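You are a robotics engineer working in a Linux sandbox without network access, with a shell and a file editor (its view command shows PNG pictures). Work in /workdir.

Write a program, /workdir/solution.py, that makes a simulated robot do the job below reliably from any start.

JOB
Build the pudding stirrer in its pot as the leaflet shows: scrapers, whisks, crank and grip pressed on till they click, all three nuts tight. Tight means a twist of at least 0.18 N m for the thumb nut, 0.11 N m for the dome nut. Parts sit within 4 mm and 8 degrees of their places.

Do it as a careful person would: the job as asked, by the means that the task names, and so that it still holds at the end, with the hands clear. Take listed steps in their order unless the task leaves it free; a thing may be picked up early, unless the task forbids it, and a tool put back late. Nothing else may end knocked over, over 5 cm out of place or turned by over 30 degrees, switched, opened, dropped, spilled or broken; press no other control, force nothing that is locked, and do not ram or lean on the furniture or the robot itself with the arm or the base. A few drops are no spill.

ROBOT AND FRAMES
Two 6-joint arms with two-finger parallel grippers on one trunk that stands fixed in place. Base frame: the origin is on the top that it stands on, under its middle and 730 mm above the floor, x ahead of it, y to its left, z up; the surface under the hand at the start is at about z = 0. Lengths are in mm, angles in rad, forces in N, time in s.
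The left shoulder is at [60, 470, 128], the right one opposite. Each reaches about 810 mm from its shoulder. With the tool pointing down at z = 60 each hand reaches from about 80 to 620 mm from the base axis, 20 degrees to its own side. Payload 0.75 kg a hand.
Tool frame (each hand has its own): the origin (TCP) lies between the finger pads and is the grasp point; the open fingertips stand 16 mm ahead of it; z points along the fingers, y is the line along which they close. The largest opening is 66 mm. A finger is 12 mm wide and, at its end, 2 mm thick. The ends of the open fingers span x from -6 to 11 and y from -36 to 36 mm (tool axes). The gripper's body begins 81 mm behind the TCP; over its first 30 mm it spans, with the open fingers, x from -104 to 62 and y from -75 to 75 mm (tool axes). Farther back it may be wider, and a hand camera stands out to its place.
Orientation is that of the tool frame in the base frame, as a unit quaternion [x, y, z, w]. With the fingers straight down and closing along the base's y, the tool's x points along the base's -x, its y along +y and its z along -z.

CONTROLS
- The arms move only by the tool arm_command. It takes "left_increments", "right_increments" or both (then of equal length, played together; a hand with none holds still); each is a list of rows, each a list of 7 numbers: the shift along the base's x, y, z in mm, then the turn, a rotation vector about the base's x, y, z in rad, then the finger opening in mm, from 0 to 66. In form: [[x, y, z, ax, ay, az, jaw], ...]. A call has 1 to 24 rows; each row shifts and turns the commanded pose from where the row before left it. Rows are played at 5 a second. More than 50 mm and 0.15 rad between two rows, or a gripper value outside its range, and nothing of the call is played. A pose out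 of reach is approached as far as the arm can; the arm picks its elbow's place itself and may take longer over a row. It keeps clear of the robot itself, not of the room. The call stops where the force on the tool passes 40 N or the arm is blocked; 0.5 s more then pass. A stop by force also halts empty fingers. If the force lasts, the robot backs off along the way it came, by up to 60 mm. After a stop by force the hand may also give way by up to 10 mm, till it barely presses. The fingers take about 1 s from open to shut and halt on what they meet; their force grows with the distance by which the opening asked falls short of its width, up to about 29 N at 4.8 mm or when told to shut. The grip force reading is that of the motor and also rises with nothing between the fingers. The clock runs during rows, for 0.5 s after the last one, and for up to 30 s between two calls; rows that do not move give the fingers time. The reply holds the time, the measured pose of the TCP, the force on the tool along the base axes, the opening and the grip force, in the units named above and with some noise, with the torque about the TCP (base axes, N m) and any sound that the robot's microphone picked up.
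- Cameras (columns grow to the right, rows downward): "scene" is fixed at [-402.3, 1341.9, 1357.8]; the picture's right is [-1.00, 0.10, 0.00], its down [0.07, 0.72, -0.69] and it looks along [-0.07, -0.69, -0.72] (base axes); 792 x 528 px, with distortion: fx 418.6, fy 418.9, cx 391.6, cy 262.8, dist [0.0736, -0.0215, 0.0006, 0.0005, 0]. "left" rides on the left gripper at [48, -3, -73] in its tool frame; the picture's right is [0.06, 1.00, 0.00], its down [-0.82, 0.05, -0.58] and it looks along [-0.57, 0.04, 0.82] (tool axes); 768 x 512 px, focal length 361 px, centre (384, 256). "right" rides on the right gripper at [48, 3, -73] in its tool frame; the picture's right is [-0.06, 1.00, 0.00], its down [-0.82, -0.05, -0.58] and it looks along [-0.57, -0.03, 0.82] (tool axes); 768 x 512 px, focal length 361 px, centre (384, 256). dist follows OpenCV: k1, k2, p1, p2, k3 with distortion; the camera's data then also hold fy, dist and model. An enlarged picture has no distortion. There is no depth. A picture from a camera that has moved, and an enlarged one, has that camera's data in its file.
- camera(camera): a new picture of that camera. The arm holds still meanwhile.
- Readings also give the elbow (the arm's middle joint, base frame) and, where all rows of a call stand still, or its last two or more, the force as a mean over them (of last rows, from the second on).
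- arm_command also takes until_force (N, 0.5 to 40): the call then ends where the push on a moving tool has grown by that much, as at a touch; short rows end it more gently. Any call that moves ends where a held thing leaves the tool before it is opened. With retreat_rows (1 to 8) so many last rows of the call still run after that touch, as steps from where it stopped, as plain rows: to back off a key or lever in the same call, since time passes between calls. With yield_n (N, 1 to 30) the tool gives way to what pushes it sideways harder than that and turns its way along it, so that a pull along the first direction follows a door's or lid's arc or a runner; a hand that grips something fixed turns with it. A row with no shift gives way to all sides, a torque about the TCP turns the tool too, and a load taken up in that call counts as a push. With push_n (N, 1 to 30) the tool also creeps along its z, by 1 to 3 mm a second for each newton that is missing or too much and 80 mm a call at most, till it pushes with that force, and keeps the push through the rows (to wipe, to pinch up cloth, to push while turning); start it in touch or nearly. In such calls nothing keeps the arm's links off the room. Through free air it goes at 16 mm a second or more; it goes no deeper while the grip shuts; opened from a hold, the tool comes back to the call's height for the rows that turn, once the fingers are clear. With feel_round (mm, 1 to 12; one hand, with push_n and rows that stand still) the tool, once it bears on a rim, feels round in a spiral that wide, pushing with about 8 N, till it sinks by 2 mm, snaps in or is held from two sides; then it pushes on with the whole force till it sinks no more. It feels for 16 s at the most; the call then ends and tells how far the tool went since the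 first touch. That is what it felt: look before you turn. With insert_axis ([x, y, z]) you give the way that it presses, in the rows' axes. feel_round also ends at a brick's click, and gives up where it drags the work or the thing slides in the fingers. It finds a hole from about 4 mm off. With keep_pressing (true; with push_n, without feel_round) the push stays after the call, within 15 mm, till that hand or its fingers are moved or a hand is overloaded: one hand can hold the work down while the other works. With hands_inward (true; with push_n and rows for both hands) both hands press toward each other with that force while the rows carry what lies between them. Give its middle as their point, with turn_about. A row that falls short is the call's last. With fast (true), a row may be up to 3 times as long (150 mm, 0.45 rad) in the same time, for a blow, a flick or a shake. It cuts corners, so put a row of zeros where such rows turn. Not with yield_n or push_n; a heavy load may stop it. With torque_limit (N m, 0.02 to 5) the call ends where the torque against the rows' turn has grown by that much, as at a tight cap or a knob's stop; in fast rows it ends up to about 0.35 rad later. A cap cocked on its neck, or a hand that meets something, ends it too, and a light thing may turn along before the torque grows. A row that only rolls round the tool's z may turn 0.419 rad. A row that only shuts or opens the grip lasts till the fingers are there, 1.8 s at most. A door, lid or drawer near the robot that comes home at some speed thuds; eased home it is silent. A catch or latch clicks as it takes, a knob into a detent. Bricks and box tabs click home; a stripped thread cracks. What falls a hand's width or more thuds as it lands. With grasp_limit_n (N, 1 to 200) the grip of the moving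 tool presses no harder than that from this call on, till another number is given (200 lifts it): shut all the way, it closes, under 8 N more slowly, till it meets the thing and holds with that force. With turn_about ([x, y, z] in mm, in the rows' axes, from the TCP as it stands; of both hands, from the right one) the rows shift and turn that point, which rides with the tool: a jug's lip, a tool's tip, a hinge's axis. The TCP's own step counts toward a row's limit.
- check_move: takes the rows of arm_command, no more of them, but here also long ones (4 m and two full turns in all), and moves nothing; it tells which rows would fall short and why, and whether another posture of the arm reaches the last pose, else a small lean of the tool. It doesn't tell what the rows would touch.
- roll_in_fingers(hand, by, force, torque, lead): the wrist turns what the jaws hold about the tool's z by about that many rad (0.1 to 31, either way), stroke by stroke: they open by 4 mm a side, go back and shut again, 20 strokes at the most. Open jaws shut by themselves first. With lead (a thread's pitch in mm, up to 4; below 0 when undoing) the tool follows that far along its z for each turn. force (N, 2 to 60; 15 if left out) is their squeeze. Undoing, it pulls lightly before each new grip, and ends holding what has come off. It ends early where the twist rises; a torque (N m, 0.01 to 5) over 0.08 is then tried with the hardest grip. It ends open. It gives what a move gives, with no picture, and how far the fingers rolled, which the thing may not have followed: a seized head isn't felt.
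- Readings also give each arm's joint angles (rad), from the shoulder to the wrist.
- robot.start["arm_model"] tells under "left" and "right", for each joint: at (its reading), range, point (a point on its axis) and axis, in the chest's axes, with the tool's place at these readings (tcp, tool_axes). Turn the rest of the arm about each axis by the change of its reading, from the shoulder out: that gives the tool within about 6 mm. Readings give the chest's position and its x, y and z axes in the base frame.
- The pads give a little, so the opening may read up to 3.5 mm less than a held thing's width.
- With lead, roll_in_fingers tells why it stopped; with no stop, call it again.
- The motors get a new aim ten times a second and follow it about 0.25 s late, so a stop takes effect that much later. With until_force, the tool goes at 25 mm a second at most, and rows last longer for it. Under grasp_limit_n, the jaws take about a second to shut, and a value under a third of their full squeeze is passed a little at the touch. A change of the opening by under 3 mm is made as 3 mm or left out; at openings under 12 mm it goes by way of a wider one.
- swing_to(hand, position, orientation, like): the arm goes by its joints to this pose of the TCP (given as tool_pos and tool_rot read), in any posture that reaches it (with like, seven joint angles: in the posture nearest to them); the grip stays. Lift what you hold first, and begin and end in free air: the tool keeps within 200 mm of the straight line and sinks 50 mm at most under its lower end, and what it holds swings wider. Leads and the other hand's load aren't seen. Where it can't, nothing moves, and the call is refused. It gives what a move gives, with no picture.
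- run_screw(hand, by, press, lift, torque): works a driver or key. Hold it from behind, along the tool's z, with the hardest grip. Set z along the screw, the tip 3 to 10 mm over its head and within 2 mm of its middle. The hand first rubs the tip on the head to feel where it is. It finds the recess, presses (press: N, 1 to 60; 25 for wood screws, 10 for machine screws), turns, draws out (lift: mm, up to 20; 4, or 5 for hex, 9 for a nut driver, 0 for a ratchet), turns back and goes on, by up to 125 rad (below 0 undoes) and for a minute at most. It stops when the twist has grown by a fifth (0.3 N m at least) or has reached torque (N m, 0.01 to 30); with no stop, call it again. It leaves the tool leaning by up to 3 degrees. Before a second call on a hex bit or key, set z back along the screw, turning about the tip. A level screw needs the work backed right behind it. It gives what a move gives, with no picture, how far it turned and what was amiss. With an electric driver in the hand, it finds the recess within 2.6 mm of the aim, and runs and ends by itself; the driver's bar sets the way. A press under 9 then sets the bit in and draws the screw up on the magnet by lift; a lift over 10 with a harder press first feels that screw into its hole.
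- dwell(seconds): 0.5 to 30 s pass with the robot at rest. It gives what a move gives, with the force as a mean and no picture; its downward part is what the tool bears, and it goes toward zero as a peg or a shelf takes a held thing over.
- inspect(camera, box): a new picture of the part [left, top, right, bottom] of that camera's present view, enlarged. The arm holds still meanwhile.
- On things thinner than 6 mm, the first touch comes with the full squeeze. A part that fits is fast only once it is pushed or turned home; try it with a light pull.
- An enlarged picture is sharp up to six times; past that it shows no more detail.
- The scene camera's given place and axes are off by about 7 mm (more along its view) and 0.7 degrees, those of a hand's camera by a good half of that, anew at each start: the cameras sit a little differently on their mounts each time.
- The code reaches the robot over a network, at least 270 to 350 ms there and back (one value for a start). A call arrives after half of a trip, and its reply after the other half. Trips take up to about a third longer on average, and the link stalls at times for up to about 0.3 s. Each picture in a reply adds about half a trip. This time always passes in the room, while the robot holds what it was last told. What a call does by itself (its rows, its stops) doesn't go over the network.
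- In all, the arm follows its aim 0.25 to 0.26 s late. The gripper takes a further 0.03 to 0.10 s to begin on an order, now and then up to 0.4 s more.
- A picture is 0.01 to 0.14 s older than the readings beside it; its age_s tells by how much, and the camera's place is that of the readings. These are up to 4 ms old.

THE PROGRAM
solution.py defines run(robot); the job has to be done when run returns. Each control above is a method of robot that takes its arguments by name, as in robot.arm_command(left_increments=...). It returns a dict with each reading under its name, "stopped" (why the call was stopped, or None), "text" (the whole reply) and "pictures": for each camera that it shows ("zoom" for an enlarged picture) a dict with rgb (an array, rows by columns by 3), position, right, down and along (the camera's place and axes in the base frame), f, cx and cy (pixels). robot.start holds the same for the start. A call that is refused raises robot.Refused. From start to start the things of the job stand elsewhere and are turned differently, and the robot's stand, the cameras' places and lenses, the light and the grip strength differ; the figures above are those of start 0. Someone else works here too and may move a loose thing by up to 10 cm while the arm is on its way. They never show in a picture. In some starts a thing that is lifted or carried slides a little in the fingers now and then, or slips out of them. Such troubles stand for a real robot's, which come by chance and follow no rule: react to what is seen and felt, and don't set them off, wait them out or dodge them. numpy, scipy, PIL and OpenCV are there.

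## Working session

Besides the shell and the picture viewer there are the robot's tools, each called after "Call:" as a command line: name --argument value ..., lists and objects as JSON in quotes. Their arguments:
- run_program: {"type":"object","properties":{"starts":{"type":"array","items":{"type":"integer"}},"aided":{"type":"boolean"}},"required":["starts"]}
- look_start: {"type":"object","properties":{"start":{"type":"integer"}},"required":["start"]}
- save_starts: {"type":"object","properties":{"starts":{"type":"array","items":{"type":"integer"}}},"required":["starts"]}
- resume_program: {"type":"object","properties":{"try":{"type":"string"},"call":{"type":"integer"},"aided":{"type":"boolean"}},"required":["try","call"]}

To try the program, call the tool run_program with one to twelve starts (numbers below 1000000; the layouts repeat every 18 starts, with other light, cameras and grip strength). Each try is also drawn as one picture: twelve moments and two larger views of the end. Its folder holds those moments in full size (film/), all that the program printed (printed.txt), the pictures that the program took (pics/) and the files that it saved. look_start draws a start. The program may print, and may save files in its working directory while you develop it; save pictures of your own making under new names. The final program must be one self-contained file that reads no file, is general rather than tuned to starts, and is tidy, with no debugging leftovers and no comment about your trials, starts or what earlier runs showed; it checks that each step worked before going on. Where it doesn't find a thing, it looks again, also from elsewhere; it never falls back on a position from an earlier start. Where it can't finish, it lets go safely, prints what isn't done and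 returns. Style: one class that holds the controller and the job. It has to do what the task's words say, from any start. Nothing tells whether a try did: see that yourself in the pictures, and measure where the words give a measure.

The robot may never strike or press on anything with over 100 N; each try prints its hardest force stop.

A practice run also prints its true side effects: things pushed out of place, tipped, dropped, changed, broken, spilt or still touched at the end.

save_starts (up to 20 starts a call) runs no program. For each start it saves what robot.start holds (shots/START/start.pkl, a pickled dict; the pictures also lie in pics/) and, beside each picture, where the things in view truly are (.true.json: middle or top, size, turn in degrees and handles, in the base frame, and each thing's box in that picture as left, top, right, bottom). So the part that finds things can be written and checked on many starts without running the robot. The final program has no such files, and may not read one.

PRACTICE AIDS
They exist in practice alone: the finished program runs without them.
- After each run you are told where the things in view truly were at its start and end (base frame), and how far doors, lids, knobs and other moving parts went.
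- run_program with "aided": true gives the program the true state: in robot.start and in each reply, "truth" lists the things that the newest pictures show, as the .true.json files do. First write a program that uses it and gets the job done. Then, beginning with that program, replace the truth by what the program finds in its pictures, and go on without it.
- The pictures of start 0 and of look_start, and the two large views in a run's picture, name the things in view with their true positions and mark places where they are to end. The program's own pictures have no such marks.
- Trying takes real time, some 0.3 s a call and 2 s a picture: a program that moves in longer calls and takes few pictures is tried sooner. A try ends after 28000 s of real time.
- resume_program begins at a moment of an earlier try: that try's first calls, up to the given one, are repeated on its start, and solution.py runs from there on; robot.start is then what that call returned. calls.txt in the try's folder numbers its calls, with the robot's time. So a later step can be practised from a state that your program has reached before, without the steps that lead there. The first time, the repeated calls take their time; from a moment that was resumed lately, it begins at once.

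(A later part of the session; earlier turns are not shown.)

```bash
cd /workdir && cat src/60_measuring.py src/62_finding.py
```

```text
    # ------------------------------------------------------------ measuring parts

    def members(self, part):
        """A part and all that rides on it; the paddle turns freely, so it is no member of the pot."""
        return [part] + [member for other in self.parts if other.base is part and other.kind != "paddle"
                         for member in self.members(other)]

    def outline(self, part):
        """The shape of a part with its members."""
        members = self.members(part)
        return BODIES[part.kind] if len(members) == 1 else shape(
            *[moved(BODIES[member.kind], inverse(part.place) @ member.place) for member in members], spacing=2)

    def neighbours(self, part):
        """The other parts that may hide some of a part."""
        body, members = BODIES[part.kind], self.members(part)
        return [(BODIES[other.kind], other.place) for other in self.parts if other not in members and
                norm((other.place - part.place)[:2, 3]) < 40 + 1.3 * (BODIES[other.kind].radius + body.radius)]

    def put(self, part, place):
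        """Keep a new pose for a part, and move along what is fitted to it. On a peg, only a seat's height can change."""
        part.place = place
        if part.base:
            seat = inverse(part.base.place) @ place
            part.seat = shift(z=(seat - part.seat)[2, 3]) @ part.seat if part.kind in PEGGED else seat
        for other in self.parts:
            if other.base is part:
                self.put(other, place @ other.seat)

    def measure(self, part):
        """Look at a part from several sides; tells whether it is near the place where it was thought to be."""
        self.put(part, part.place)
        body, others, place, pot = self.outline(part), self.neighbours(part), part.place, self.the("pot")
        in_pot = norm((place - pot.place)[:2, 3]) < 70 and place[2, 3] < 60
        loose = not part.base and part is not pot
        for _ in range(2):
            views = self.look_at(body, place, (55, 68, 80) if in_pot else (42, 58, 78), () if in_pot else others)
            aim, (place, score) = place, fit_shape(body, place, views, others, 5.0, LOOSE if loose else STANDING)
            if views and loose and apply(aim, body.corners)[:, 2].min() < 25:
                other = fit_shape(body, fit_loose(part.kind, aim, views, self.supports, others).place, views, others, 2.0)
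                place, score = other if other[1] > score + 0.02 else (place, score)
            if score < LIKELY:
                return False
            if norm(apply(place, body.middle) - apply(aim, body.middle)) < 9:
                break
        self.put(part, facing(place, pot.place[:3, 0]) if loose and part.kind == "paddle" else place)
        return True

    def locate(self, part):
        """Measure where a part is, after a search if need be; tells how far off it was thought to be."""
        corners, before = BODIES[part.kind].corners, part.place
        if not self.measure(part):
            self.search(part)
        return norm((apply(part.place, corners).mean(0) - apply(before, corners).mean(0))[:2])

    def arrive(self, hand, part, tool):
        """Travel to a pose near a part, and make sure that the part has not been moved meanwhile."""
        arm, body = self.arms[hand], self.outline(part)
        self.travel(hand, tool, rest=2)
        if arm.held:
            arm.held.place = self.tool(hand) @ arm.hold
        view = self.close_up(hand, body, part.place)
        if not view or fit_shape(body, part.place, [view], self.neighbours(part), 1.5, UNMOVED)[1] < LIKELY:
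            if self.locate(part) > 1.5:
                raise Trouble(f"the {part.kind} has been moved")
            self.travel(hand, tool, rest=2)

    def measure_held(self, hand, *helpers):
        """Measure how a part sits in the fingers; tells how far off that was thought to be."""
        arm, tool = self.arms[hand], self.tool(hand)
        part, body = arm.held, BODIES[arm.held.kind]
        part.place = tool @ arm.hold
        views = [view for view in (self.close_up(each, body, part.place, 14.0) for each in (hand, *helpers)) if view]
        tool, others = views[0].tool, self.neighbours(part)
        fits = [fit_shape(body, tool @ arm.hold, views, others, 2.5, HELD, tool)]
        for slide, pitch in product((0, 5, 10), (0, 0.2, -0.2)) if fits[0][1] < 0.48 else ():
            guess = shift(z=slide) @ about(PAD, turn(pitch * Y)) @ arm.hold
            place, score = fit_shape(body, tool @ guess, views, others, 4.0, HELD, tool)
            fits.append((place, score - 0.05))
        part.place, score = max(fits, key=lambda fit: fit[1])
        if score < 0.3:
            raise Trouble(f"the {part.kind} does not sit in the fingers as it should")
        before, arm.hold = arm.hold, inverse(tool) @ part.place
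        return norm((arm.hold - before)[:3, 3])

    # ------------------------------------------------------------ finding parts

    def spots(self):
        """Points spread over all of the table that the hands reach."""
        points = np.array(list(product(range(60, 661, 20), range(-640, 641, 20), [12.0])))
        reach = np.min([norm((points - arm.base[:3, 3])[:, :2]) for arm in self.arms.values()], axis=0)
        return points[(reach > 110) & (reach < 680)]

    def screens(self):
        """The large things that hide parts of the table."""
        return self.fixtures + [(BODIES[part.kind], part.place) for part in self.parts if part.kind == "pot"]

    def overviews(self, spots):
        """Pictures from high up, enough of them to show each of some spots three times."""
        random, options, chosen, views = self.random, [], [], []
        screens = self.screens()
        while len(options) < 500:
            hand, target, yaw = random.choice(HANDS), random.choice(spots), random.uniform(-np.pi, np.pi)
            eye = target + random.uniform(300, 430) * unit(Z - random.uniform(0.05, 0.6) * level(yaw))
            tool = self.looking_at(hand, target, eye, row=115)
            joints = joints_for(self.arms[hand], tool)
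            if joints is not None and tool[0, 3] > 110 and tool[2, 3] > 215 and abs(joints[5]) < 1.8:
                view = SimpleNamespace(pose=tool @ self.arms[hand].mount, f=FOCAL, centre=PICTURE / 2,
                                       fingers=[(fingers(OPEN), tool)])
                options.append(SimpleNamespace(hand=str(hand), tool=tool, joints=joints, seen=shown(view, spots, screens)))
        wanted = np.ones(len(spots))
        while options and len(chosen) < 26:
            best = max(options, key=lambda each: each.seen @ wanted)
            if best.seen @ wanted < 0.012 * len(spots):
                break
            options = [each for each in options if each is not best]
            if self.is_free(best.hand, best.joints, self.obstacles(), 40.0):
                chosen.append(best)
                options = [each for each in options if norm((each.tool - best.tool)[:3, 3]) > 45]
                wanted[best.seen] *= 0.4 * (wanted[best.seen] > 0.2)
        for hand, arm in self.arms.items():
            stops = [each for each in chosen if each.hand == hand]
            while stops:
                best = min(stops, key=lambda each: np.abs((each.joints - arm.joints) / JOINT_STEP).max())
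                stops = [each for each in stops if each is not best]
                self.park(OTHER[hand])
                arm.jaw = arm.jaw if arm.held else OPEN
                self.travel(hand, best.tool, rest=2)
                views.append(self.photograph(hand))
        return views

    def survey(self, leaflet):
        """Find the boards and all parts, and level the calibrated frame on the table."""
        self.supports = [(TABLE, pose())]
        self.fixtures = [(LEAFLET, leaflet), (TRUNK, pose())] + [(ARM_FOOT, shift(*arm.shoulder[:2, 3])) for arm in self.arms.values()]
        spots, views = self.spots(), []
        for _ in range(3):
            views += self.overviews(spots)
            field = evidence(views, spots, self.fixtures)
            finds = candidates(field, ["pot"], self.supports)[:1] + candidates(field, BOARDS, self.supports)[:2]
            if len(finds) == 3 and min(find.score for find in finds) > LIKELY:
                break
        else:
            raise Trouble("the pot and the two boards are not to be seen")
        motion = levelling(np.vstack([apply(find.place, oblong(200, 200, 0)) for find in finds]))
        for arm in self.arms.values():
            arm.base = motion @ arm.base
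        for view in views:
            view.pose, view.fingers = motion @ view.pose, [(body, motion @ place) for body, place in view.fingers]
        pot, *boards = [shift(*(motion @ find.place)[:2, 3]) @ turn(heading(find.place[:3, 0]) * Z) for find in finds]
        self.supports += [(BODIES[find.kind], board) for find, board in zip(finds[1:], boards)]
        self.parts = [Part("pot", facing(pot, -Y))]
        self.find_parts(evidence(views, spots, self.screens()))

    def find_parts(self, field):
        """Take each loose part to be where it shows best; those in doubt are then looked at closely."""
        doubtful = []
        for kind in [kind for kind in LOOKS if kind in KINDS and kind != "pot"]:
            finds = candidates(field, [kind], self.supports, self.obstacles())
            for k in range(LOOKS[kind].count):
                self.parts.append(Part(kind, finds[k].place if k < len(finds) else shift(z=-300)))
                rival = max([0.45] + [find.score for find in finds[LOOKS[kind].count:]])
                doubtful += self.parts[-1:] if k >= len(finds) or finds[k].score < rival + 0.15 else []
        for part in doubtful:
            self.insist(self.locate, part)
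        self.stands = [(BULKS["bridge"], self.the("bridge").place)]

    def search(self, part):
        """Look for a part round the spot where it was, then all over the table."""
        spots, last = self.spots(), part.place
        others = self.obstacles(*self.members(part), *(other for other in self.parts if other.base is part))
        for radius in (130, 260, np.inf, np.inf):
            near = spots[norm((spots - last[:3, 3])[:, :2]) < radius]
            views = self.overviews(near) if len(near) else []
            screens = self.fixtures if part.kind == "pot" else self.screens()
            for find in candidates(evidence(views, near, screens), [part.kind], self.supports, others)[:3] if views else ():
                self.put(part, facing(find.place, last[:3, 0]) if KINDS[part.kind].symmetry == 2 else find.place)
                if self.measure(part):
                    return
                self.put(part, last)
        raise Trouble(f"the {part.kind} is nowhere to be seen")
```

```bash
cd /workdir && cat src/65_handling.py
```

```text
    # ------------------------------------------------------------ choosing grasps

    def effort(self, hand, *tools):
        """The worst strain over some tool poses; infinite if one is out of reach."""
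        postures = [joints_for(self.arms[hand], tool) for tool in tools]
        return np.inf if any(joints is None for joints in postures) else max(map(strain, postures))

    def easiest(self, options, opening, others):
        """Of options (cost, hand, tool pose, ...), the cheapest once cramped room is counted in; or None."""
        best = None
        for cost, hand, tool, *rest in sorted(options, key=lambda option: option[0]):
            if cost >= (best[0] if best else np.inf):
                break
            room = self.room(hand, tool, others, opening, enough=10)
            if room > -1 and cost + 0.15 * (10 - room) < (best[0] if best else np.inf):
                best = cost + 0.15 * (10 - room), hand, tool, *rest
        return best

    def easiest_of(self, tools, opening, others):
        """The hand and the tool pose that suit best for coming in along the fingers."""
        best = self.easiest([(self.effort(hand, tool, tool @ shift(z=-45)), hand, tool)
                             for hand, tool in product(HANDS, tools)], opening, others)
        if best is None:
            raise Trouble(f"no hand gets to {np.round(tools[0][:3, 3])}")
        return best[1:]

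    def best_seat(self, hand, part, hold, job):
        """The cost of fitting a part with this hold, and the seat on its base that costs least."""
        sizes = KINDS[part.kind]
        seats = job.seats if angle_between(hold[:3, 2], -Z) < 0.65 else []
        tools = [(job.base.place @ seat @ inverse(hold), seat) for seat in seats]
        best = self.easiest([(self.effort(hand, tool, shift(z=sizes.clear) @ tool), hand, tool, seat)
                             for tool, seat in tools], sizes.width + 8, self.obstacles(part))
        return (best[0], best[3]) if best else (np.inf, None)

    def choose_grasp(self, part, job):
        """The hand, tool pose and opening to take a part with; best is a hold that also serves to fit it."""
        kind, found = part.kind, []
        for way, pitch in product(("top", "side", "bottom"), PITCHES):
            for grasp in holds(kind, way, pitch):
                tool = part.place @ grasp
                lean = angle_between(tool[:3, 2], -Z)
                for hand in HANDS if lean < 0.75 else ():
                    cost = self.effort(hand, tool, shift(z=25) @ tool, tool @ shift(z=-45)) + lean + 4 * abs(pitch)
                    if cost < np.inf:
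                        found.append((cost + self.random.uniform(0, self.mishaps), hand, tool))
        others, best = self.obstacles(part), (np.inf, None, None, None)
        for cost, hand, tool in sorted(found, key=lambda item: item[0])[:160]:
            if cost >= best[0]:
                break
            span = span_between(kind, inverse(tool) @ part.place)
            sunk = 2.0 - min(self.room(hand, tool, self.supports, opening, enough=2) for opening in (span, span + 20))
            tool = tool @ shift(z=-np.clip(sunk, 0, 4))
            rooms = {opening: min(self.room(hand, tool @ shift(z=-back), others, opening, enough=8) for back in (0, 20, 45))
                     for opening in (span + 20, span + 10)}
            opening = max(rooms, key=lambda each: rooms[each] + 0.1 * each)
            cost += 0.3 * (8 - rooms[opening]) + 3 * max(-rooms[opening], 0) + max(sunk - 1, 0) + 3 * max(sunk - 4, 0)
            if cost < best[0]:
                before = joints_for(self.arms[hand], tool @ shift(z=-45))
                cost += 0 if before is not None and self.way_out(hand, before, others, opening).safe else 30
            if job and cost < best[0]:
                cost += min(self.best_seat(hand, part, inverse(tool) @ part.place, job)[0], 6)
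            if cost < best[0]:
                best = cost, hand, tool, opening
        if best[1] is None:
            raise Trouble(f"no hand can take the {kind} where it lies")
        return best[1:]

    # ------------------------------------------------------------ taking, passing and putting down

    def close_in(self, hand, tool):
        """Come in along the open fingers, and shut them."""
        self.move(hand, tool @ shift(z=-12), step=15)
        self.settle(hand, tool, PAD, across=1.1, height=1.1)
        self.set_jaw(hand, 0.0)

    def take_hold(self, hand, part):
        """Check that the shut fingers have a part between them, and keep how it sits."""
        arm = self.arms[hand]
        hold = squeezed(part.kind, inverse(self.tool(hand)) @ part.place)
        if not span_between(part.kind, hold, 13) - 6 < arm.width + PAD_GIVE < span_between(part.kind, hold) + 4:
            raise Trouble(f"the fingers have not got hold of the {part.kind}")
        arm.held, arm.hold = part, hold

    def let_go(self, hand, extra=10.0, back=45.0):
        """Open the fingers a little and draw them off."""
        arm, tool = self.arms[hand], self.tool(hand)
        if arm.held:
            arm.held.place, arm.held = tool @ arm.hold, None
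        self.set_jaw(hand, arm.width + extra)
        backs = [far for far in (back, back / 2, back / 4) if self.reaches(hand, tool @ shift(z=-far))]
        self.move(hand, tool @ shift(z=-max(backs, default=0)), step=10)

    def pick(self, part, job=None):
        """Take up a part; tells with which hand."""
        self.locate(part)
        hand, tool, opening = self.choose_grasp(part, job)
        self.park(OTHER[hand])
        self.arms[hand].jaw = opening
        self.arrive(hand, part, tool @ shift(z=-45))
        self.close_in(hand, tool)
        self.take_hold(hand, part)
        self.play(hand, self.way_out(hand, self.arms[hand].joints, self.supports + self.obstacles()).path, rest=2)
        self.measure_held(hand)
        return hand

    def plan_hand_over(self, giver, job):
        """The giver's pose, and the other hand's hold and opening, for taking a part from its top."""
        taker, arm = OTHER[giver], self.arms[giver]
        part, others, grasps, found = arm.held, self.obstacles(), [], []
        opening = KINDS[part.kind].width + 18
        giving = [(fingers(round(arm.width)), inverse(arm.hold)), (HOUSING, inverse(arm.hold))]
        for pitch in PITCHES:
            options = holds(part.kind, "top", pitch)
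            cost = 4 * abs(pitch) + min(self.best_seat(taker, part, inverse(options[0]), job)[0], 6)
            rooms = [self.room(taker, grasp, giving, opening, enough=9) for grasp in options]
            grasps += [(cost + 0.4 * (9 - room), grasp) for room, grasp in zip(rooms, options) if room > 0]
        grasps = sorted(grasps, key=lambda item: item[0])[:16]
        for (x, z), yaw, lean, roll in product(((360, 190), (350, 240), (290, 300)), (0, 0.5, -0.5, 1, -1),
                                               (0.3, 0.6, 0.9, 1.2, 1.5), range(12)):
            tool = tool_pose((x, 0, z), yaw - arm.side * np.pi / 2, lean) @ turn(roll * np.pi / 6 * Z)
            top = (tool @ arm.hold)[:3, 2]
            cost = self.effort(giver, tool, tool @ shift(z=-60)) if top[2] > -0.1 and top[1] * arm.side < 0 else np.inf
            for extra, grasp in grasps if cost < 3 else ():
                goal = tool @ arm.hold @ grasp
                found.append((cost + extra - 0.3 * top[2] + z / 300 + self.effort(taker, goal, goal @ shift(z=-60)),
                              tool, grasp))
        for cost, tool, grasp in sorted(found, key=lambda item: item[0])[:400]:
            giving = joints_for(arm, tool)
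            taking = [joints_for(self.arms[taker], tool @ arm.hold @ grasp @ shift(z=-back)) for back in (0, 55)]
            if (cost < np.inf and self.is_free(giver, giving, others, 30) and self.is_free(taker, taking[0], others, 25)
                    and self.is_free(taker, taking[1], others + self.arm_bulk(giver, giving), 14)):
                return tool, grasp, opening
        raise Trouble(f"the {part.kind} cannot be passed on")

    def hand_over(self, giver, job):
        """Pass a part to the other hand, which takes it from its top; tells that hand."""
        taker, arm = OTHER[giver], self.arms[giver]
        part = arm.held
        self.park(taker)
        tool, grasp, self.arms[taker].jaw = self.plan_hand_over(giver, job)
        self.travel(giver, tool, rest=3)
        self.measure_held(giver)
        self.travel(taker, part.place @ grasp @ shift(z=-55), rest=2, alone=False)
        self.measure_held(giver, taker)
        self.close_in(taker, part.place @ grasp)
        self.take_hold(taker, part)
        self.let_go(giver, 24, 60)
        self.measure_held(taker, giver)
        self.park(giver)
        return taker

    def gap(self, hand, seat):
        """How far the held part is over a seat, by the hand's readings."""
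        return (self.tool(hand) @ self.arms[hand].hold - seat)[2, 3]

    def lower(self, hand, seat, beyond=2.0):
        """Lower the held part toward a seat until it bears; tells how far over the seat it is then."""
        gap = self.gap(hand, seat)
        for _ in range(5):
            self.move(hand, shift(z=-beyond) @ seat @ inverse(self.arms[hand].hold), step=4, until_force=8)
            before, gap = gap, self.gap(hand, seat)
            if gap > before - 1.5 or (gap < 3 - beyond and not self.reply["stopped"]):
                break
        return gap

    def set_down(self, hand, taker, keep_off=()):
        """Put the held part on a free level spot, where some hand can easily take it again."""
        arm = self.arms[hand]
        body, others, found = BULKS[arm.held.kind], [*self.obstacles(), *self.stands, *keep_off], []
        resting = tool_pose((0, 0, 0), 0) @ arm.hold
        axis = resting[:3, 2]
        resting = swing(axis, axis * ((0, 0, 1) if abs(axis[2]) > 0.7 else (1, 1, 0))) @ resting
        resting = shift(*-apply(resting, body.middle)[:2], -apply(resting, body.corners)[:, 2].min()) @ resting
        for x, y in product(range(130, 471, 20), range(-400, 401, 25)):
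            heights = floor(self.supports, circle(body.radius + 10, 0, (x, y)))
            reach = self.effort(taker, *[tool_pose((x, y, z), -self.arms[taker].side * 1.2) for z in (20, 110)])
            for k in range(8) if np.ptp(heights) < 1 else ():
                spot = shift(x, y, heights[0]) @ turn(k * np.pi / 4 * Z) @ resting
                tool = spot @ inverse(arm.hold)
                found.append((min(reach, 9) + self.effort(hand, tool, shift(z=45) @ tool)
                              + norm((tool - self.tool(hand))[:2, 3]) / 400, spot, tool))
        for cost, spot, tool in sorted(found, key=lambda item: item[0]):
            if cost < np.inf and clearance(body, spot, others, 40) >= 40 and self.room(hand, tool, others, OPEN) >= 20:
                self.travel(hand, shift(z=45) @ tool)
                self.move(hand, shift(z=10) @ tool, step=12)
                self.lower(hand, spot, 6.0)
                return self.let_go(hand, 16)
        raise Trouble(f"there is no free spot for the {arm.held.kind}")

    def fetch(self, part, job):
        """Get a part into a hand that can fit it, by way of the other hand or the table; tells the hand and seat."""
        for _ in range(3):
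            hand = next((hand for hand in HANDS if self.arms[hand].held is part), None) or self.pick(part, job)
            if angle_between(self.arms[hand].hold[:3, 2], -Z) > 0.75:
                hand = self.hand_over(hand, job)
            seat = self.best_seat(hand, part, self.arms[hand].hold, job)[1]
            if seat is not None:
                return hand, seat
            self.set_down(hand, min(HANDS, key=lambda each: min(
                norm((job.base.place @ seat - self.arms[each].base)[:2, 3]) for seat in job.seats)))
        raise Trouble(f"the {part.kind} cannot be got into a hold that serves")

    def draw_back(self, keep):
        """After trouble, bring both hands up and away; unless they are to keep it, they put down what they hold."""
        for hand in sorted(HANDS, key=lambda each: bool(self.arms[each].held)):
            arm = self.arms[hand]
            for _ in range(3):
                try:
                    if arm.jaw < 1 and not arm.held:
                        self.let_go(hand)
                    if arm.held and not keep:
                        self.set_down(hand, hand)
                    self.park(hand)
                    break
                except (Trouble, self.robot.Refused) as trouble:
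                    self.note(trouble)
```

```bash
cd /workdir && cat src/70_assembly.py src/90_job.py
```

```text
    # ------------------------------------------------------------ putting parts on

    def way_down(self, hand):
        """Straight down, in the axes in which the robot takes its orders."""
        arm = self.arms[hand]
        motion = np.linalg.solve(jacobian(arm.side, arm.joints + arm.offset), np.r_[-Z @ arm.base[:3, :3], 0, 0, 0])
        return unit(jacobian(arm.side, arm.joints)[:3] @ motion)

    def feel_home(self, hand, seat, force):
        """Feel round for the hole, then push; tells how far over its seat the part is then."""
        self.order(hand, [np.zeros(6)] * 6, push_n=force, feel_round=3.0, insert_axis=self.way_down(hand).tolist())
        return self.gap(hand, seat)

    def push(self, hand):
        """Bear straight down on what the hand touches, harder and harder till it clicks, and ease off again."""
        arm, count = self.arms[hand], 0
        bend = -jacobian(arm.side, arm.joints + arm.offset)[2] / JOINT_STIFFNESS
        row = 2.5 * jacobian(arm.side, arm.joints) @ bend
        while not self.clicked and arm.force[2] < 31 and count < 24:
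            self.order(hand, [row] * 2)
            count += 2
        self.order(hand, [-2 * row] * (count // 2))

    def hover(self, hand, job, seat):
        """Carry the held part to just over where it meets its seat, and measure it there."""
        arm = self.arms[hand]
        sizes, above = KINDS[arm.held.kind], seat @ shift(z=KINDS[arm.held.kind].entry + 4)
        self.arrive(hand, job.guide, shift(z=sizes.clear) @ seat @ inverse(arm.hold))
        self.measure_held(hand)
        if sizes.clear > sizes.entry + 20:
            self.move(hand, shift(z=12) @ above @ inverse(arm.hold), step=8)
        for _ in range(3):
            self.settle(hand, above @ inverse(arm.hold), arm.hold[:3, 3], across=0.6, tries=8)
            if self.measure_held(hand) < 0.8:
                break

    def slide_on(self, hand, job, seat, loose=2.5):
        """Let the held part down onto its seat; where it catches, feel for the way in."""
        self.hover(hand, job, seat)
        self.slide_down(hand, seat, loose)

    def slide_down(self, hand, seat, loose):
        if self.lower(hand, seat) > loose and self.feel_home(hand, seat, 8) > loose + 1:
            raise Trouble(f"the {self.arms[hand].held.kind} does not go down onto its seat")

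    def stand_in_pot(self, hand, job, seat):
        """Let the held paddle down into the pot, and centre it once more just over the bottom."""
        self.hover(hand, job, seat)
        self.lower(hand, shift(z=18) @ seat, 0.0)
        self.measure_held(hand)
        hold = self.arms[hand].hold
        self.settle(hand, shift(z=4) @ seat @ inverse(hold), hold[:3, 3], across=0.6)
        self.lower(hand, seat)

    def clip_on(self, hand, job, seat):
        """Push the held part onto its peg, where it should click."""
        arm = self.arms[hand]
        entered = KINDS[arm.held.kind].entry - 8
        self.hover(hand, job, seat)
        if self.lower(hand, seat) > entered:
            self.feel_home(hand, seat, 25)
        if not self.clicked:
            if self.gap(hand, seat) > entered or norm((self.tool(hand) @ arm.hold - seat)[:2, 3]) > 5:
                raise Trouble(f"the {arm.held.kind} has missed its peg")
            self.push(hand)

    def thread_on(self, hand, job, seat):
        """Set the held nut on the start of its thread."""
        self.slide_on(hand, job, seat, KINDS[self.arms[hand].held.kind].entry - 2.5)

    def centre_shaft(self, hand, job, seat):
        """Put the held bush over the shaft where that stands, and draw it to the hole in the bridge."""
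        over_shaft = shift(*(apply(self.the("paddle").place, (0, 0, 120)) - seat[:3, 3])[:2]) @ seat
        self.hover(hand, job, over_shaft)
        self.slide_down(hand, shift(z=22) @ over_shaft, 2.5)
        self.settle(hand, shift(z=15) @ seat @ inverse(self.arms[hand].hold), tries=2)
        self.slide_down(hand, seat, 2.5)

    def sits_right(self, part, seat, loose):
        """Whether a part is on a seat, or at most so far over it, by the poses last measured."""
        off = inverse(seat) @ part.place
        twist = abs(heading(off[:3, 0])) if KINDS[part.kind].symmetry else 0.0
        return (norm(off[:2, 3]) < 3.6 and -3 < off[2, 3] < loose and twist < 0.12
                and angle_between(off[:3, 2], Z) < (0.07 if loose < 4 else 0.2))

    def put_on(self, part, job):
        """Fetch a part, put it on a seat and see that it sits there."""
        self.locate(job.guide)
        hand, seat = self.fetch(part, job)
        self.clicked = False
        job.method(hand, job, job.base.place @ seat)
        self.let_go(hand)
        if self.clicked:
            part.place = job.base.place @ seat
        else:
            self.locate(part)
            if not self.sits_right(part, job.base.place @ seat, job.loose):
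                self.locate(job.guide)
            if not self.sits_right(part, job.base.place @ seat, job.loose):
                raise Trouble(f"the {part.kind} does not sit right")
        part.base, part.seat = job.base, seat
        self.put(part, part.place)

    def press_home(self, part):
        """Press a part down with the fingertips till it clicks."""
        self.locate(part)
        height, opening = (HUB, 15.0) if part.kind == "crank" else (BODIES[part.kind].high[2], 2.0)
        top = apply(part.place, (0, 0, height))
        hand, tool = self.easiest_of([tool_pose(top, yaw, lean) @ pose(-TIP) for yaw in YAWS for lean in (0, 0.15)],
                                     opening, self.obstacles(part))
        self.park(OTHER[hand])
        self.arms[hand].jaw = opening
        self.arrive(hand, part, tool @ shift(z=-45))
        self.move(hand, shift(z=16) @ tool, step=12)
        self.settle(hand, shift(z=4) @ tool, TIP, across=0.7, tries=8)
        self.move(hand, shift(z=-3) @ tool, step=2, until_force=6)
        self.push(hand)
        self.let_go(hand, 0)
        if not self.clicked:
            raise Trouble(f"the {part.kind} has not clicked")

    # ------------------------------------------------------------ nuts

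    def twist(self, hand):
        """The torque that the wrist turns a nut on with, its own friction included."""
        return -self.arms[hand].axis @ self.reply[hand + "_ft_torque"]

    def roll(self, hand, angle, step=0.14, sink=0.0, **options):
        """Turn the wrist alone, clockwise from above, while the hand sinks; tells whether nothing stopped it."""
        count = int(abs(angle) / step) + 1
        row = np.r_[sink * self.way_down(hand), angle * self.arms[hand].axis] / count
        return self.order(hand, [row] * count, **options)

    def wind(self, hand, wound):
        """Turn the free wrist to an angle. A wobble on the way shows how far the commanded axis was mistaken."""
        arm = self.arms[hand]
        angle = arm.side * arm.joints[5] - wound
        for part in [angle / 2] * 2 if abs(angle) > 4 else [angle]:
            before, rolled = read_tool(arm, arm.joints)[:3, 2], turn(part * arm.axis)[:3, :3]
            self.roll(hand, part, 0.35, fast=True)
            if abs(part) > 1.5:
                wobble = read_tool(arm, arm.joints)[:3, 2] - before
                arm.axis = unit(arm.axis + rolled @ np.linalg.lstsq(rolled - np.eye(3), wobble, rcond=0.1)[0])

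    def regrip(self, hand, nut, wound, aside=0.0):
        """Open the fingers round a nut, wind the wrist back, see where the nut is and take it."""
        arm, body = self.arms[hand], BODIES[nut.kind]
        self.set_jaw(hand, KINDS[nut.kind].width + 14)
        if (self.tool(hand) - nut.place)[2, 3] < TIP[2] + 2:
            self.move(hand, shift(z=4) @ self.tool(hand))
        self.wind(hand, wound)
        view = self.close_up(hand, body, nut.place)
        place, score = fit_shape(body, pose(nut.place[:3, 3]), [view], self.neighbours(nut), 3.0, THREADED)
        if score < LIKELY:
            raise Trouble(f"the {nut.kind} is not where it should be")
        self.put(nut, place)
        tool = self.tool(hand)
        upright = swing(tool[:3, 2], -Z) @ pose(rotation=tool[:3, :3])
        goal = pose(place[:3, 3]) @ upright @ shift(-aside, 0, -NUT_DEPTH)
        if norm((goal - tool)[:3, 3]) > 1.8 or norm(rotation_between(tool, goal)) > 0.025:
            self.settle(hand, goal, PAD, 0.8, 0.8, 4)
            self.slacken(hand)
        self.set_jaw(hand, 0.0)
        if abs(arm.width + PAD_GIVE - KINDS[nut.kind].width) > 4:
            raise Trouble(f"the fingers have not got hold of the {nut.kind}")

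    def pull_tight(self, hand, nut, torque):
        """Turn a nut on in small steps; tells whether it has taken this torque beyond the wrist's friction."""
        self.regrip(hand, nut, 2.0, 4.0)
        twists = []
        while len(twists) < 30 and np.median(twists[-3:] or [0]) < torque + 0.13:
            self.roll(hand, 0.03)
            twists.append(self.twist(hand))
        self.roll(hand, -0.1)
        return np.sort(twists)[-3] > torque + 0.08

    def tighten(self, nut, seat, torque, hands=HANDS):
        """Run a nut down its thread, stroke by stroke, and pull it tight."""
        hand = min(hands, key=lambda each: norm((nut.place - self.arms[each].base)[:2, 3]))
        arm = self.arms[hand]
        tool = tool_pose(nut.place[:3, 3] + NUT_DEPTH * Z, heading((nut.place - arm.base)[:3, 3]))
        arm.jaw = KINDS[nut.kind].width + 14
        self.travel(hand, shift(z=40) @ tool, alone=False)
        self.move(hand, shift(z=25) @ tool, step=12)
        self.slacken(hand)
        self.wind(hand, -2.7)
        for _ in range(24):
            self.regrip(hand, nut, 2.7)
            gap = (nut.place - nut.base.place @ seat)[2, 3]
            stopped = not self.roll(hand, 5.4, 0.14 if gap > 2.5 else 0.06, 0.9, torque_limit=0.1)
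            if gap < 2.5 and (stopped or gap < 0) and self.pull_tight(hand, nut, torque):
                return self.let_go(hand, 14)
        raise Trouble(f"the {nut.kind} does not get tight")

    def tighten_thumb_nut(self, nut):
        self.locate(nut.base)
        self.locate(nut)
        for hand in HANDS:
            if norm((nut.place - self.arms[hand].base)[:2, 3]) > norm((nut.place - self.arms[OTHER[hand]].base)[:2, 3]):
                self.park(hand)
        self.tighten(nut, shift(z=RIM + 12), 0.18)

    def tighten_dome_nut(self, nut):
        """The shaft would turn with the nut, so one hand holds the crank's pin meanwhile."""
        crank, options = nut.base, []
        self.locate(crank)
        self.locate(nut)
        pin, over_nut = apply(crank.place, (CRANK_PIN, 0, 25)), tool_pose(nut.place[:3, 3] + (NUT_DEPTH - 7) * Z, 0)
        for hand, yaw, lean in product(HANDS, YAWS, (1.0, 1.2, 1.4)):
            tool = tool_pose(pin, yaw, lean) @ pose(-PAD)
            turning = tool_pose(over_nut[:3, 3], heading((over_nut - self.arms[OTHER[hand]].base)[:3, 3]))
            options.append((self.effort(hand, tool, tool @ shift(z=-45))
                            + self.effort(OTHER[hand], turning, shift(z=40) @ turning), hand, tool))
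        best = self.easiest(options, 26, self.obstacles(crank) + self.supports + [(ROLLING_HAND, over_nut)])
        if best is None:
            raise Trouble("no hand can hold the crank")
        _, hand, tool = best
        self.park(OTHER[hand])
        self.arms[hand].jaw = 26
        self.arrive(hand, crank, tool @ shift(z=-45))
        self.close_in(hand, tool)
        if not 4 < self.arms[hand].width < 10:
            raise Trouble("the fingers have not got hold of the crank's pin")
        self.tighten(nut, shift(z=HUB), 0.11, [OTHER[hand]])
        self.let_go(hand, 18)
        self.park(hand)

    def square_crank(self, pot, crank, grip):
        """Turn the crank by its grip till it lies along the bridge."""
        for _ in range(6):
            self.locate(pot)
            self.locate(crank)
            error = wrap(heading(pot.place[:3, 0]) - heading(crank.place[:3, 0]))
            if abs(error) < 0.05:
                return
            error = np.clip(error + 0.01 * np.sign(error), -0.7, 0.7)
            hand, tool = self.easiest_of([grip.place @ grasp for pitch in PITCHES[:3] for grasp in holds("grip", "top", pitch)],
                                         45, self.obstacles(grip, crank))
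            arc = [about(crank.place[:3, 3], turn(share * error * Z)) for share in np.arange(1, 7) / 6]
            self.park(OTHER[hand])
            self.arms[hand].jaw = 45
            self.arrive(hand, crank, tool @ shift(z=-45))
            self.close_in(hand, tool)
            tool = self.tool(hand)
            self.move(hand, *[motion @ tool for motion in arc], step=4, rest=2)
            for _ in range(3):
                if norm((arc[-1] @ tool - self.tool(hand))[:2, 3]) > 1:
                    self.move(hand, arc[-1] @ tool, step=2, rest=2)
            before, after = (heading(apply(each, PAD) - crank.place[:3, 3]) for each in (tool, self.tool(hand)))
            self.put(crank, crank.place @ turn((after - before) * Z))
            self.let_go(hand, 16)
        raise Trouble("the crank does not lie along the bridge")

    # ------------------------------------------------------------ the pot

    def pot_track(self, pot, goal):
        """The room that the pot takes on its way to a goal; there, its handles also bar what is under them."""
        way = goal - pot.place[:3, 3]
        return [(POT_ROOM if share < 1 else POT_SHADOW, pose(share * way) @ pot.place) for share in np.linspace(0, 1, 6)]

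    def in_the_way(self, pot, goal):
        """The loose parts that the pot would touch on its way to a goal, or leave no room to take."""
        track = self.pot_track(pot, goal)
        return [part for part in self.parts if part is not pot and part.kind not in ("paddle", "bridge") and (
            clearance(BULKS[part.kind], part.place, track, 10) < 10
            or clearance(BULKS[part.kind], part.place, track[-1:], 32) < 32)]

    def plan_pot(self, pot):
        """The spot to draw the pot to, so that both hands can work over it."""
        found = []
        for x, y in product(range(175, 311, 15), range(-70, 71, 10)):
            cost = -x / 80
            for hand, arm in self.arms.items():
                yaw = heading((x, y) - arm.base[:2, 3])
                cost += self.effort(hand, tool_pose((x, y, 195), yaw))
                cost += min(self.effort(hand, tool_pose((x, y - TANG * arm.side, 135), yaw)), 4) * (hand == "right") / 2
            found.append((cost, np.array([x, y, pot.place[2, 3]])))
        best = (np.inf, None)
        for cost, goal in sorted(found, key=lambda item: item[0]):
            if cost < best[0] and all(clearance(POT_ROOM, place, self.supports[1:] + self.fixtures, 8) >= 8
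                                      for _, place in self.pot_track(pot, goal)):
                best = min(best, (cost + 1.2 * len(self.in_the_way(pot, goal)), goal), key=lambda item: item[0])
        if best[1] is None:
            raise Trouble("there is no spot for the pot within reach of both hands")
        return best[1]

    def clear_track(self, pot, goal):
        for part in self.in_the_way(pot, goal):
            hand = next((hand for hand in HANDS if self.arms[hand].held is part), None) or self.pick(part)
            self.set_down(hand, hand, self.pot_track(pot, goal))

    def draw_pot(self, pot, goal):
        """Pinch the pot's wall and slide it over the table to a goal."""
        for _ in range(4):
            self.locate(pot)
            way = (goal - pot.place[:3, 3]) * (1, 1, 0)
            if norm(way) < 14:
                return
            self.clear_track(pot, goal)
            along = heading(way) if norm(way) > 40 else np.pi
            wall = pot.place[:3, 3] + 83 * level(along) + 67 * Z
            tools = [tool_pose(wall, along + end * np.pi / 2, lean) @ pose(-PAD) for end in ENDS for lean in PITCHES]
            best = self.easiest([(self.effort(hand, tool, tool @ shift(z=-45), pose(way) @ tool), hand, tool)
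                                 for hand, tool in product(HANDS, tools)], 30, self.obstacles(pot))
            if best is None:
                raise Trouble("no hand can draw the pot")
            _, hand, tool = best
            self.park(OTHER[hand])
            self.arms[hand].jaw = 30
            self.arrive(hand, pot, tool @ shift(z=-45))
            self.close_in(hand, tool)
            start = self.tool(hand)
            for _ in range(2):
                self.move(hand, pose(way) @ tool, step=6)
            self.put(pot, shift(*(self.tool(hand) - start)[:2, 3]) @ pot.place)
            self.let_go(hand, 26)
        raise Trouble("the pot does not follow the hand")

    # ------------------------------------------------------------ the job

    def the(self, kind):
        return next(part for part in self.parts if part.kind == kind)

    def insist(self, step, *arguments):
        """Do a step; after trouble, draw back and do it again."""
        for attempt in range(ATTEMPTS):
            self.mishaps = attempt
            try:
                return step(*arguments)
            except (Trouble, self.robot.Refused) as trouble:
                self.note(trouble)
                self.draw_back(keep=attempt % 2 == 0)
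        raise Trouble("it went wrong too often")

    def fit(self, kind, base, seats, method, guide=None, loose=2.0):
        """Put a loose part of some kind on a free one of the seats on a base; the guide shows where that is."""
        middle = BODIES[kind].middle
        taken = [apply(part.seat, middle) for part in self.parts if part.kind == kind and part.base]
        seats = [seat for seat in seats if all(norm(apply(seat, middle) - spot) > 25 for spot in taken)]
        part = max((part for part in self.parts if part.kind == kind and not part.base), key=lambda each: each.place[2, 3])
        self.insist(self.put_on, part, SimpleNamespace(base=base, seats=seats, method=method, guide=guide or base, loose=loose))
        if kind in CLICKING and not self.clicked:
            self.insist(self.press_home, part)
        return part

    def steps(self):
        """The steps of the job in the leaflet's order, each with its name."""
        pot, paddle, bridge, crank, grip = map(self.the, ("pot", "paddle", "bridge", "crank", "grip"))
        tangs = turned("scraper", [shift(TANG * end, 0, 5) for end in ENDS])
        pins = turned("whisk", [shift(0, PIN * end, 5) for end in ENDS])
        studs = turned("thumb nut", [shift(STUD * end, 0, RIM + 12) for end in ENDS])
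        halves = [turn(angle * Z) @ shift(0, 1, 74.5) for angle in (0, np.pi)]
        yield "pot", lambda: self.insist(self.draw_pot, pot, self.plan_pot(pot))
        yield "paddle", lambda: self.fit("paddle", pot, [shift(z=4.5)], self.stand_in_pot, loose=3.0)
        for _ in ENDS:
            yield "scraper", lambda: self.fit("scraper", paddle, tangs, self.clip_on, loose=14.0)
        for _ in ENDS:
            yield "whisk", lambda: self.fit("whisk", paddle, pins, self.clip_on, loose=11.0)
        yield "bridge", lambda: self.fit("bridge", pot, turned("bridge", [shift(z=RIM)]), self.slide_on)
        yield "bush", lambda: (self.insist(self.locate, paddle),
                               self.fit("bush", bridge, turned("bush", [shift(z=1)]), self.centre_shaft))
        for _ in ENDS:
            yield "thumb nut", lambda: self.insist(self.tighten_thumb_nut,
                                                   self.fit("thumb nut", pot, studs, self.thread_on, loose=10.0))
        yield "lid", lambda: (self.insist(self.locate, pot), self.insist(self.locate, paddle),
                              self.fit("lid", pot, halves, self.slide_on))
        yield "lid", lambda: self.fit("lid", pot, halves, self.slide_on)
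        yield "crank", lambda: self.fit("crank", paddle, [shift(z=97.2)], lambda *at: self.slide_on(*at, 4.5), pot, 5.0)
        yield "dome nut", lambda: self.insist(self.tighten_dome_nut, self.fit(
            "dome nut", crank, turned("dome nut", [shift(z=HUB)]), self.thread_on, loose=12.0))
        yield "grip", lambda: self.fit("grip", crank, turned("grip", [shift(CRANK_PIN, 0, 7.8)]), self.clip_on, loose=16.0)
        yield "crank's turn", lambda: self.insist(self.square_crank, pot, crank, grip)

    def build(self):
        """Do the whole job. Where a step cannot be finished, let go and tell what is left."""
        left = [("everything", None)]
        try:
            self.survey(self.calibrate())
            left = list(self.steps())
            while left:
                left[0][1]()
                self.note(f"{left.pop(0)[0]}: done")
        except (Trouble, self.robot.Refused) as trouble:
            self.note(trouble)
        self.draw_back(keep=False)
        self.note("not done: " + ", ".join(name for name, _ in left) if left else "the stirrer is built")


def run(robot):
    StirrerBuilder(robot).build()
```

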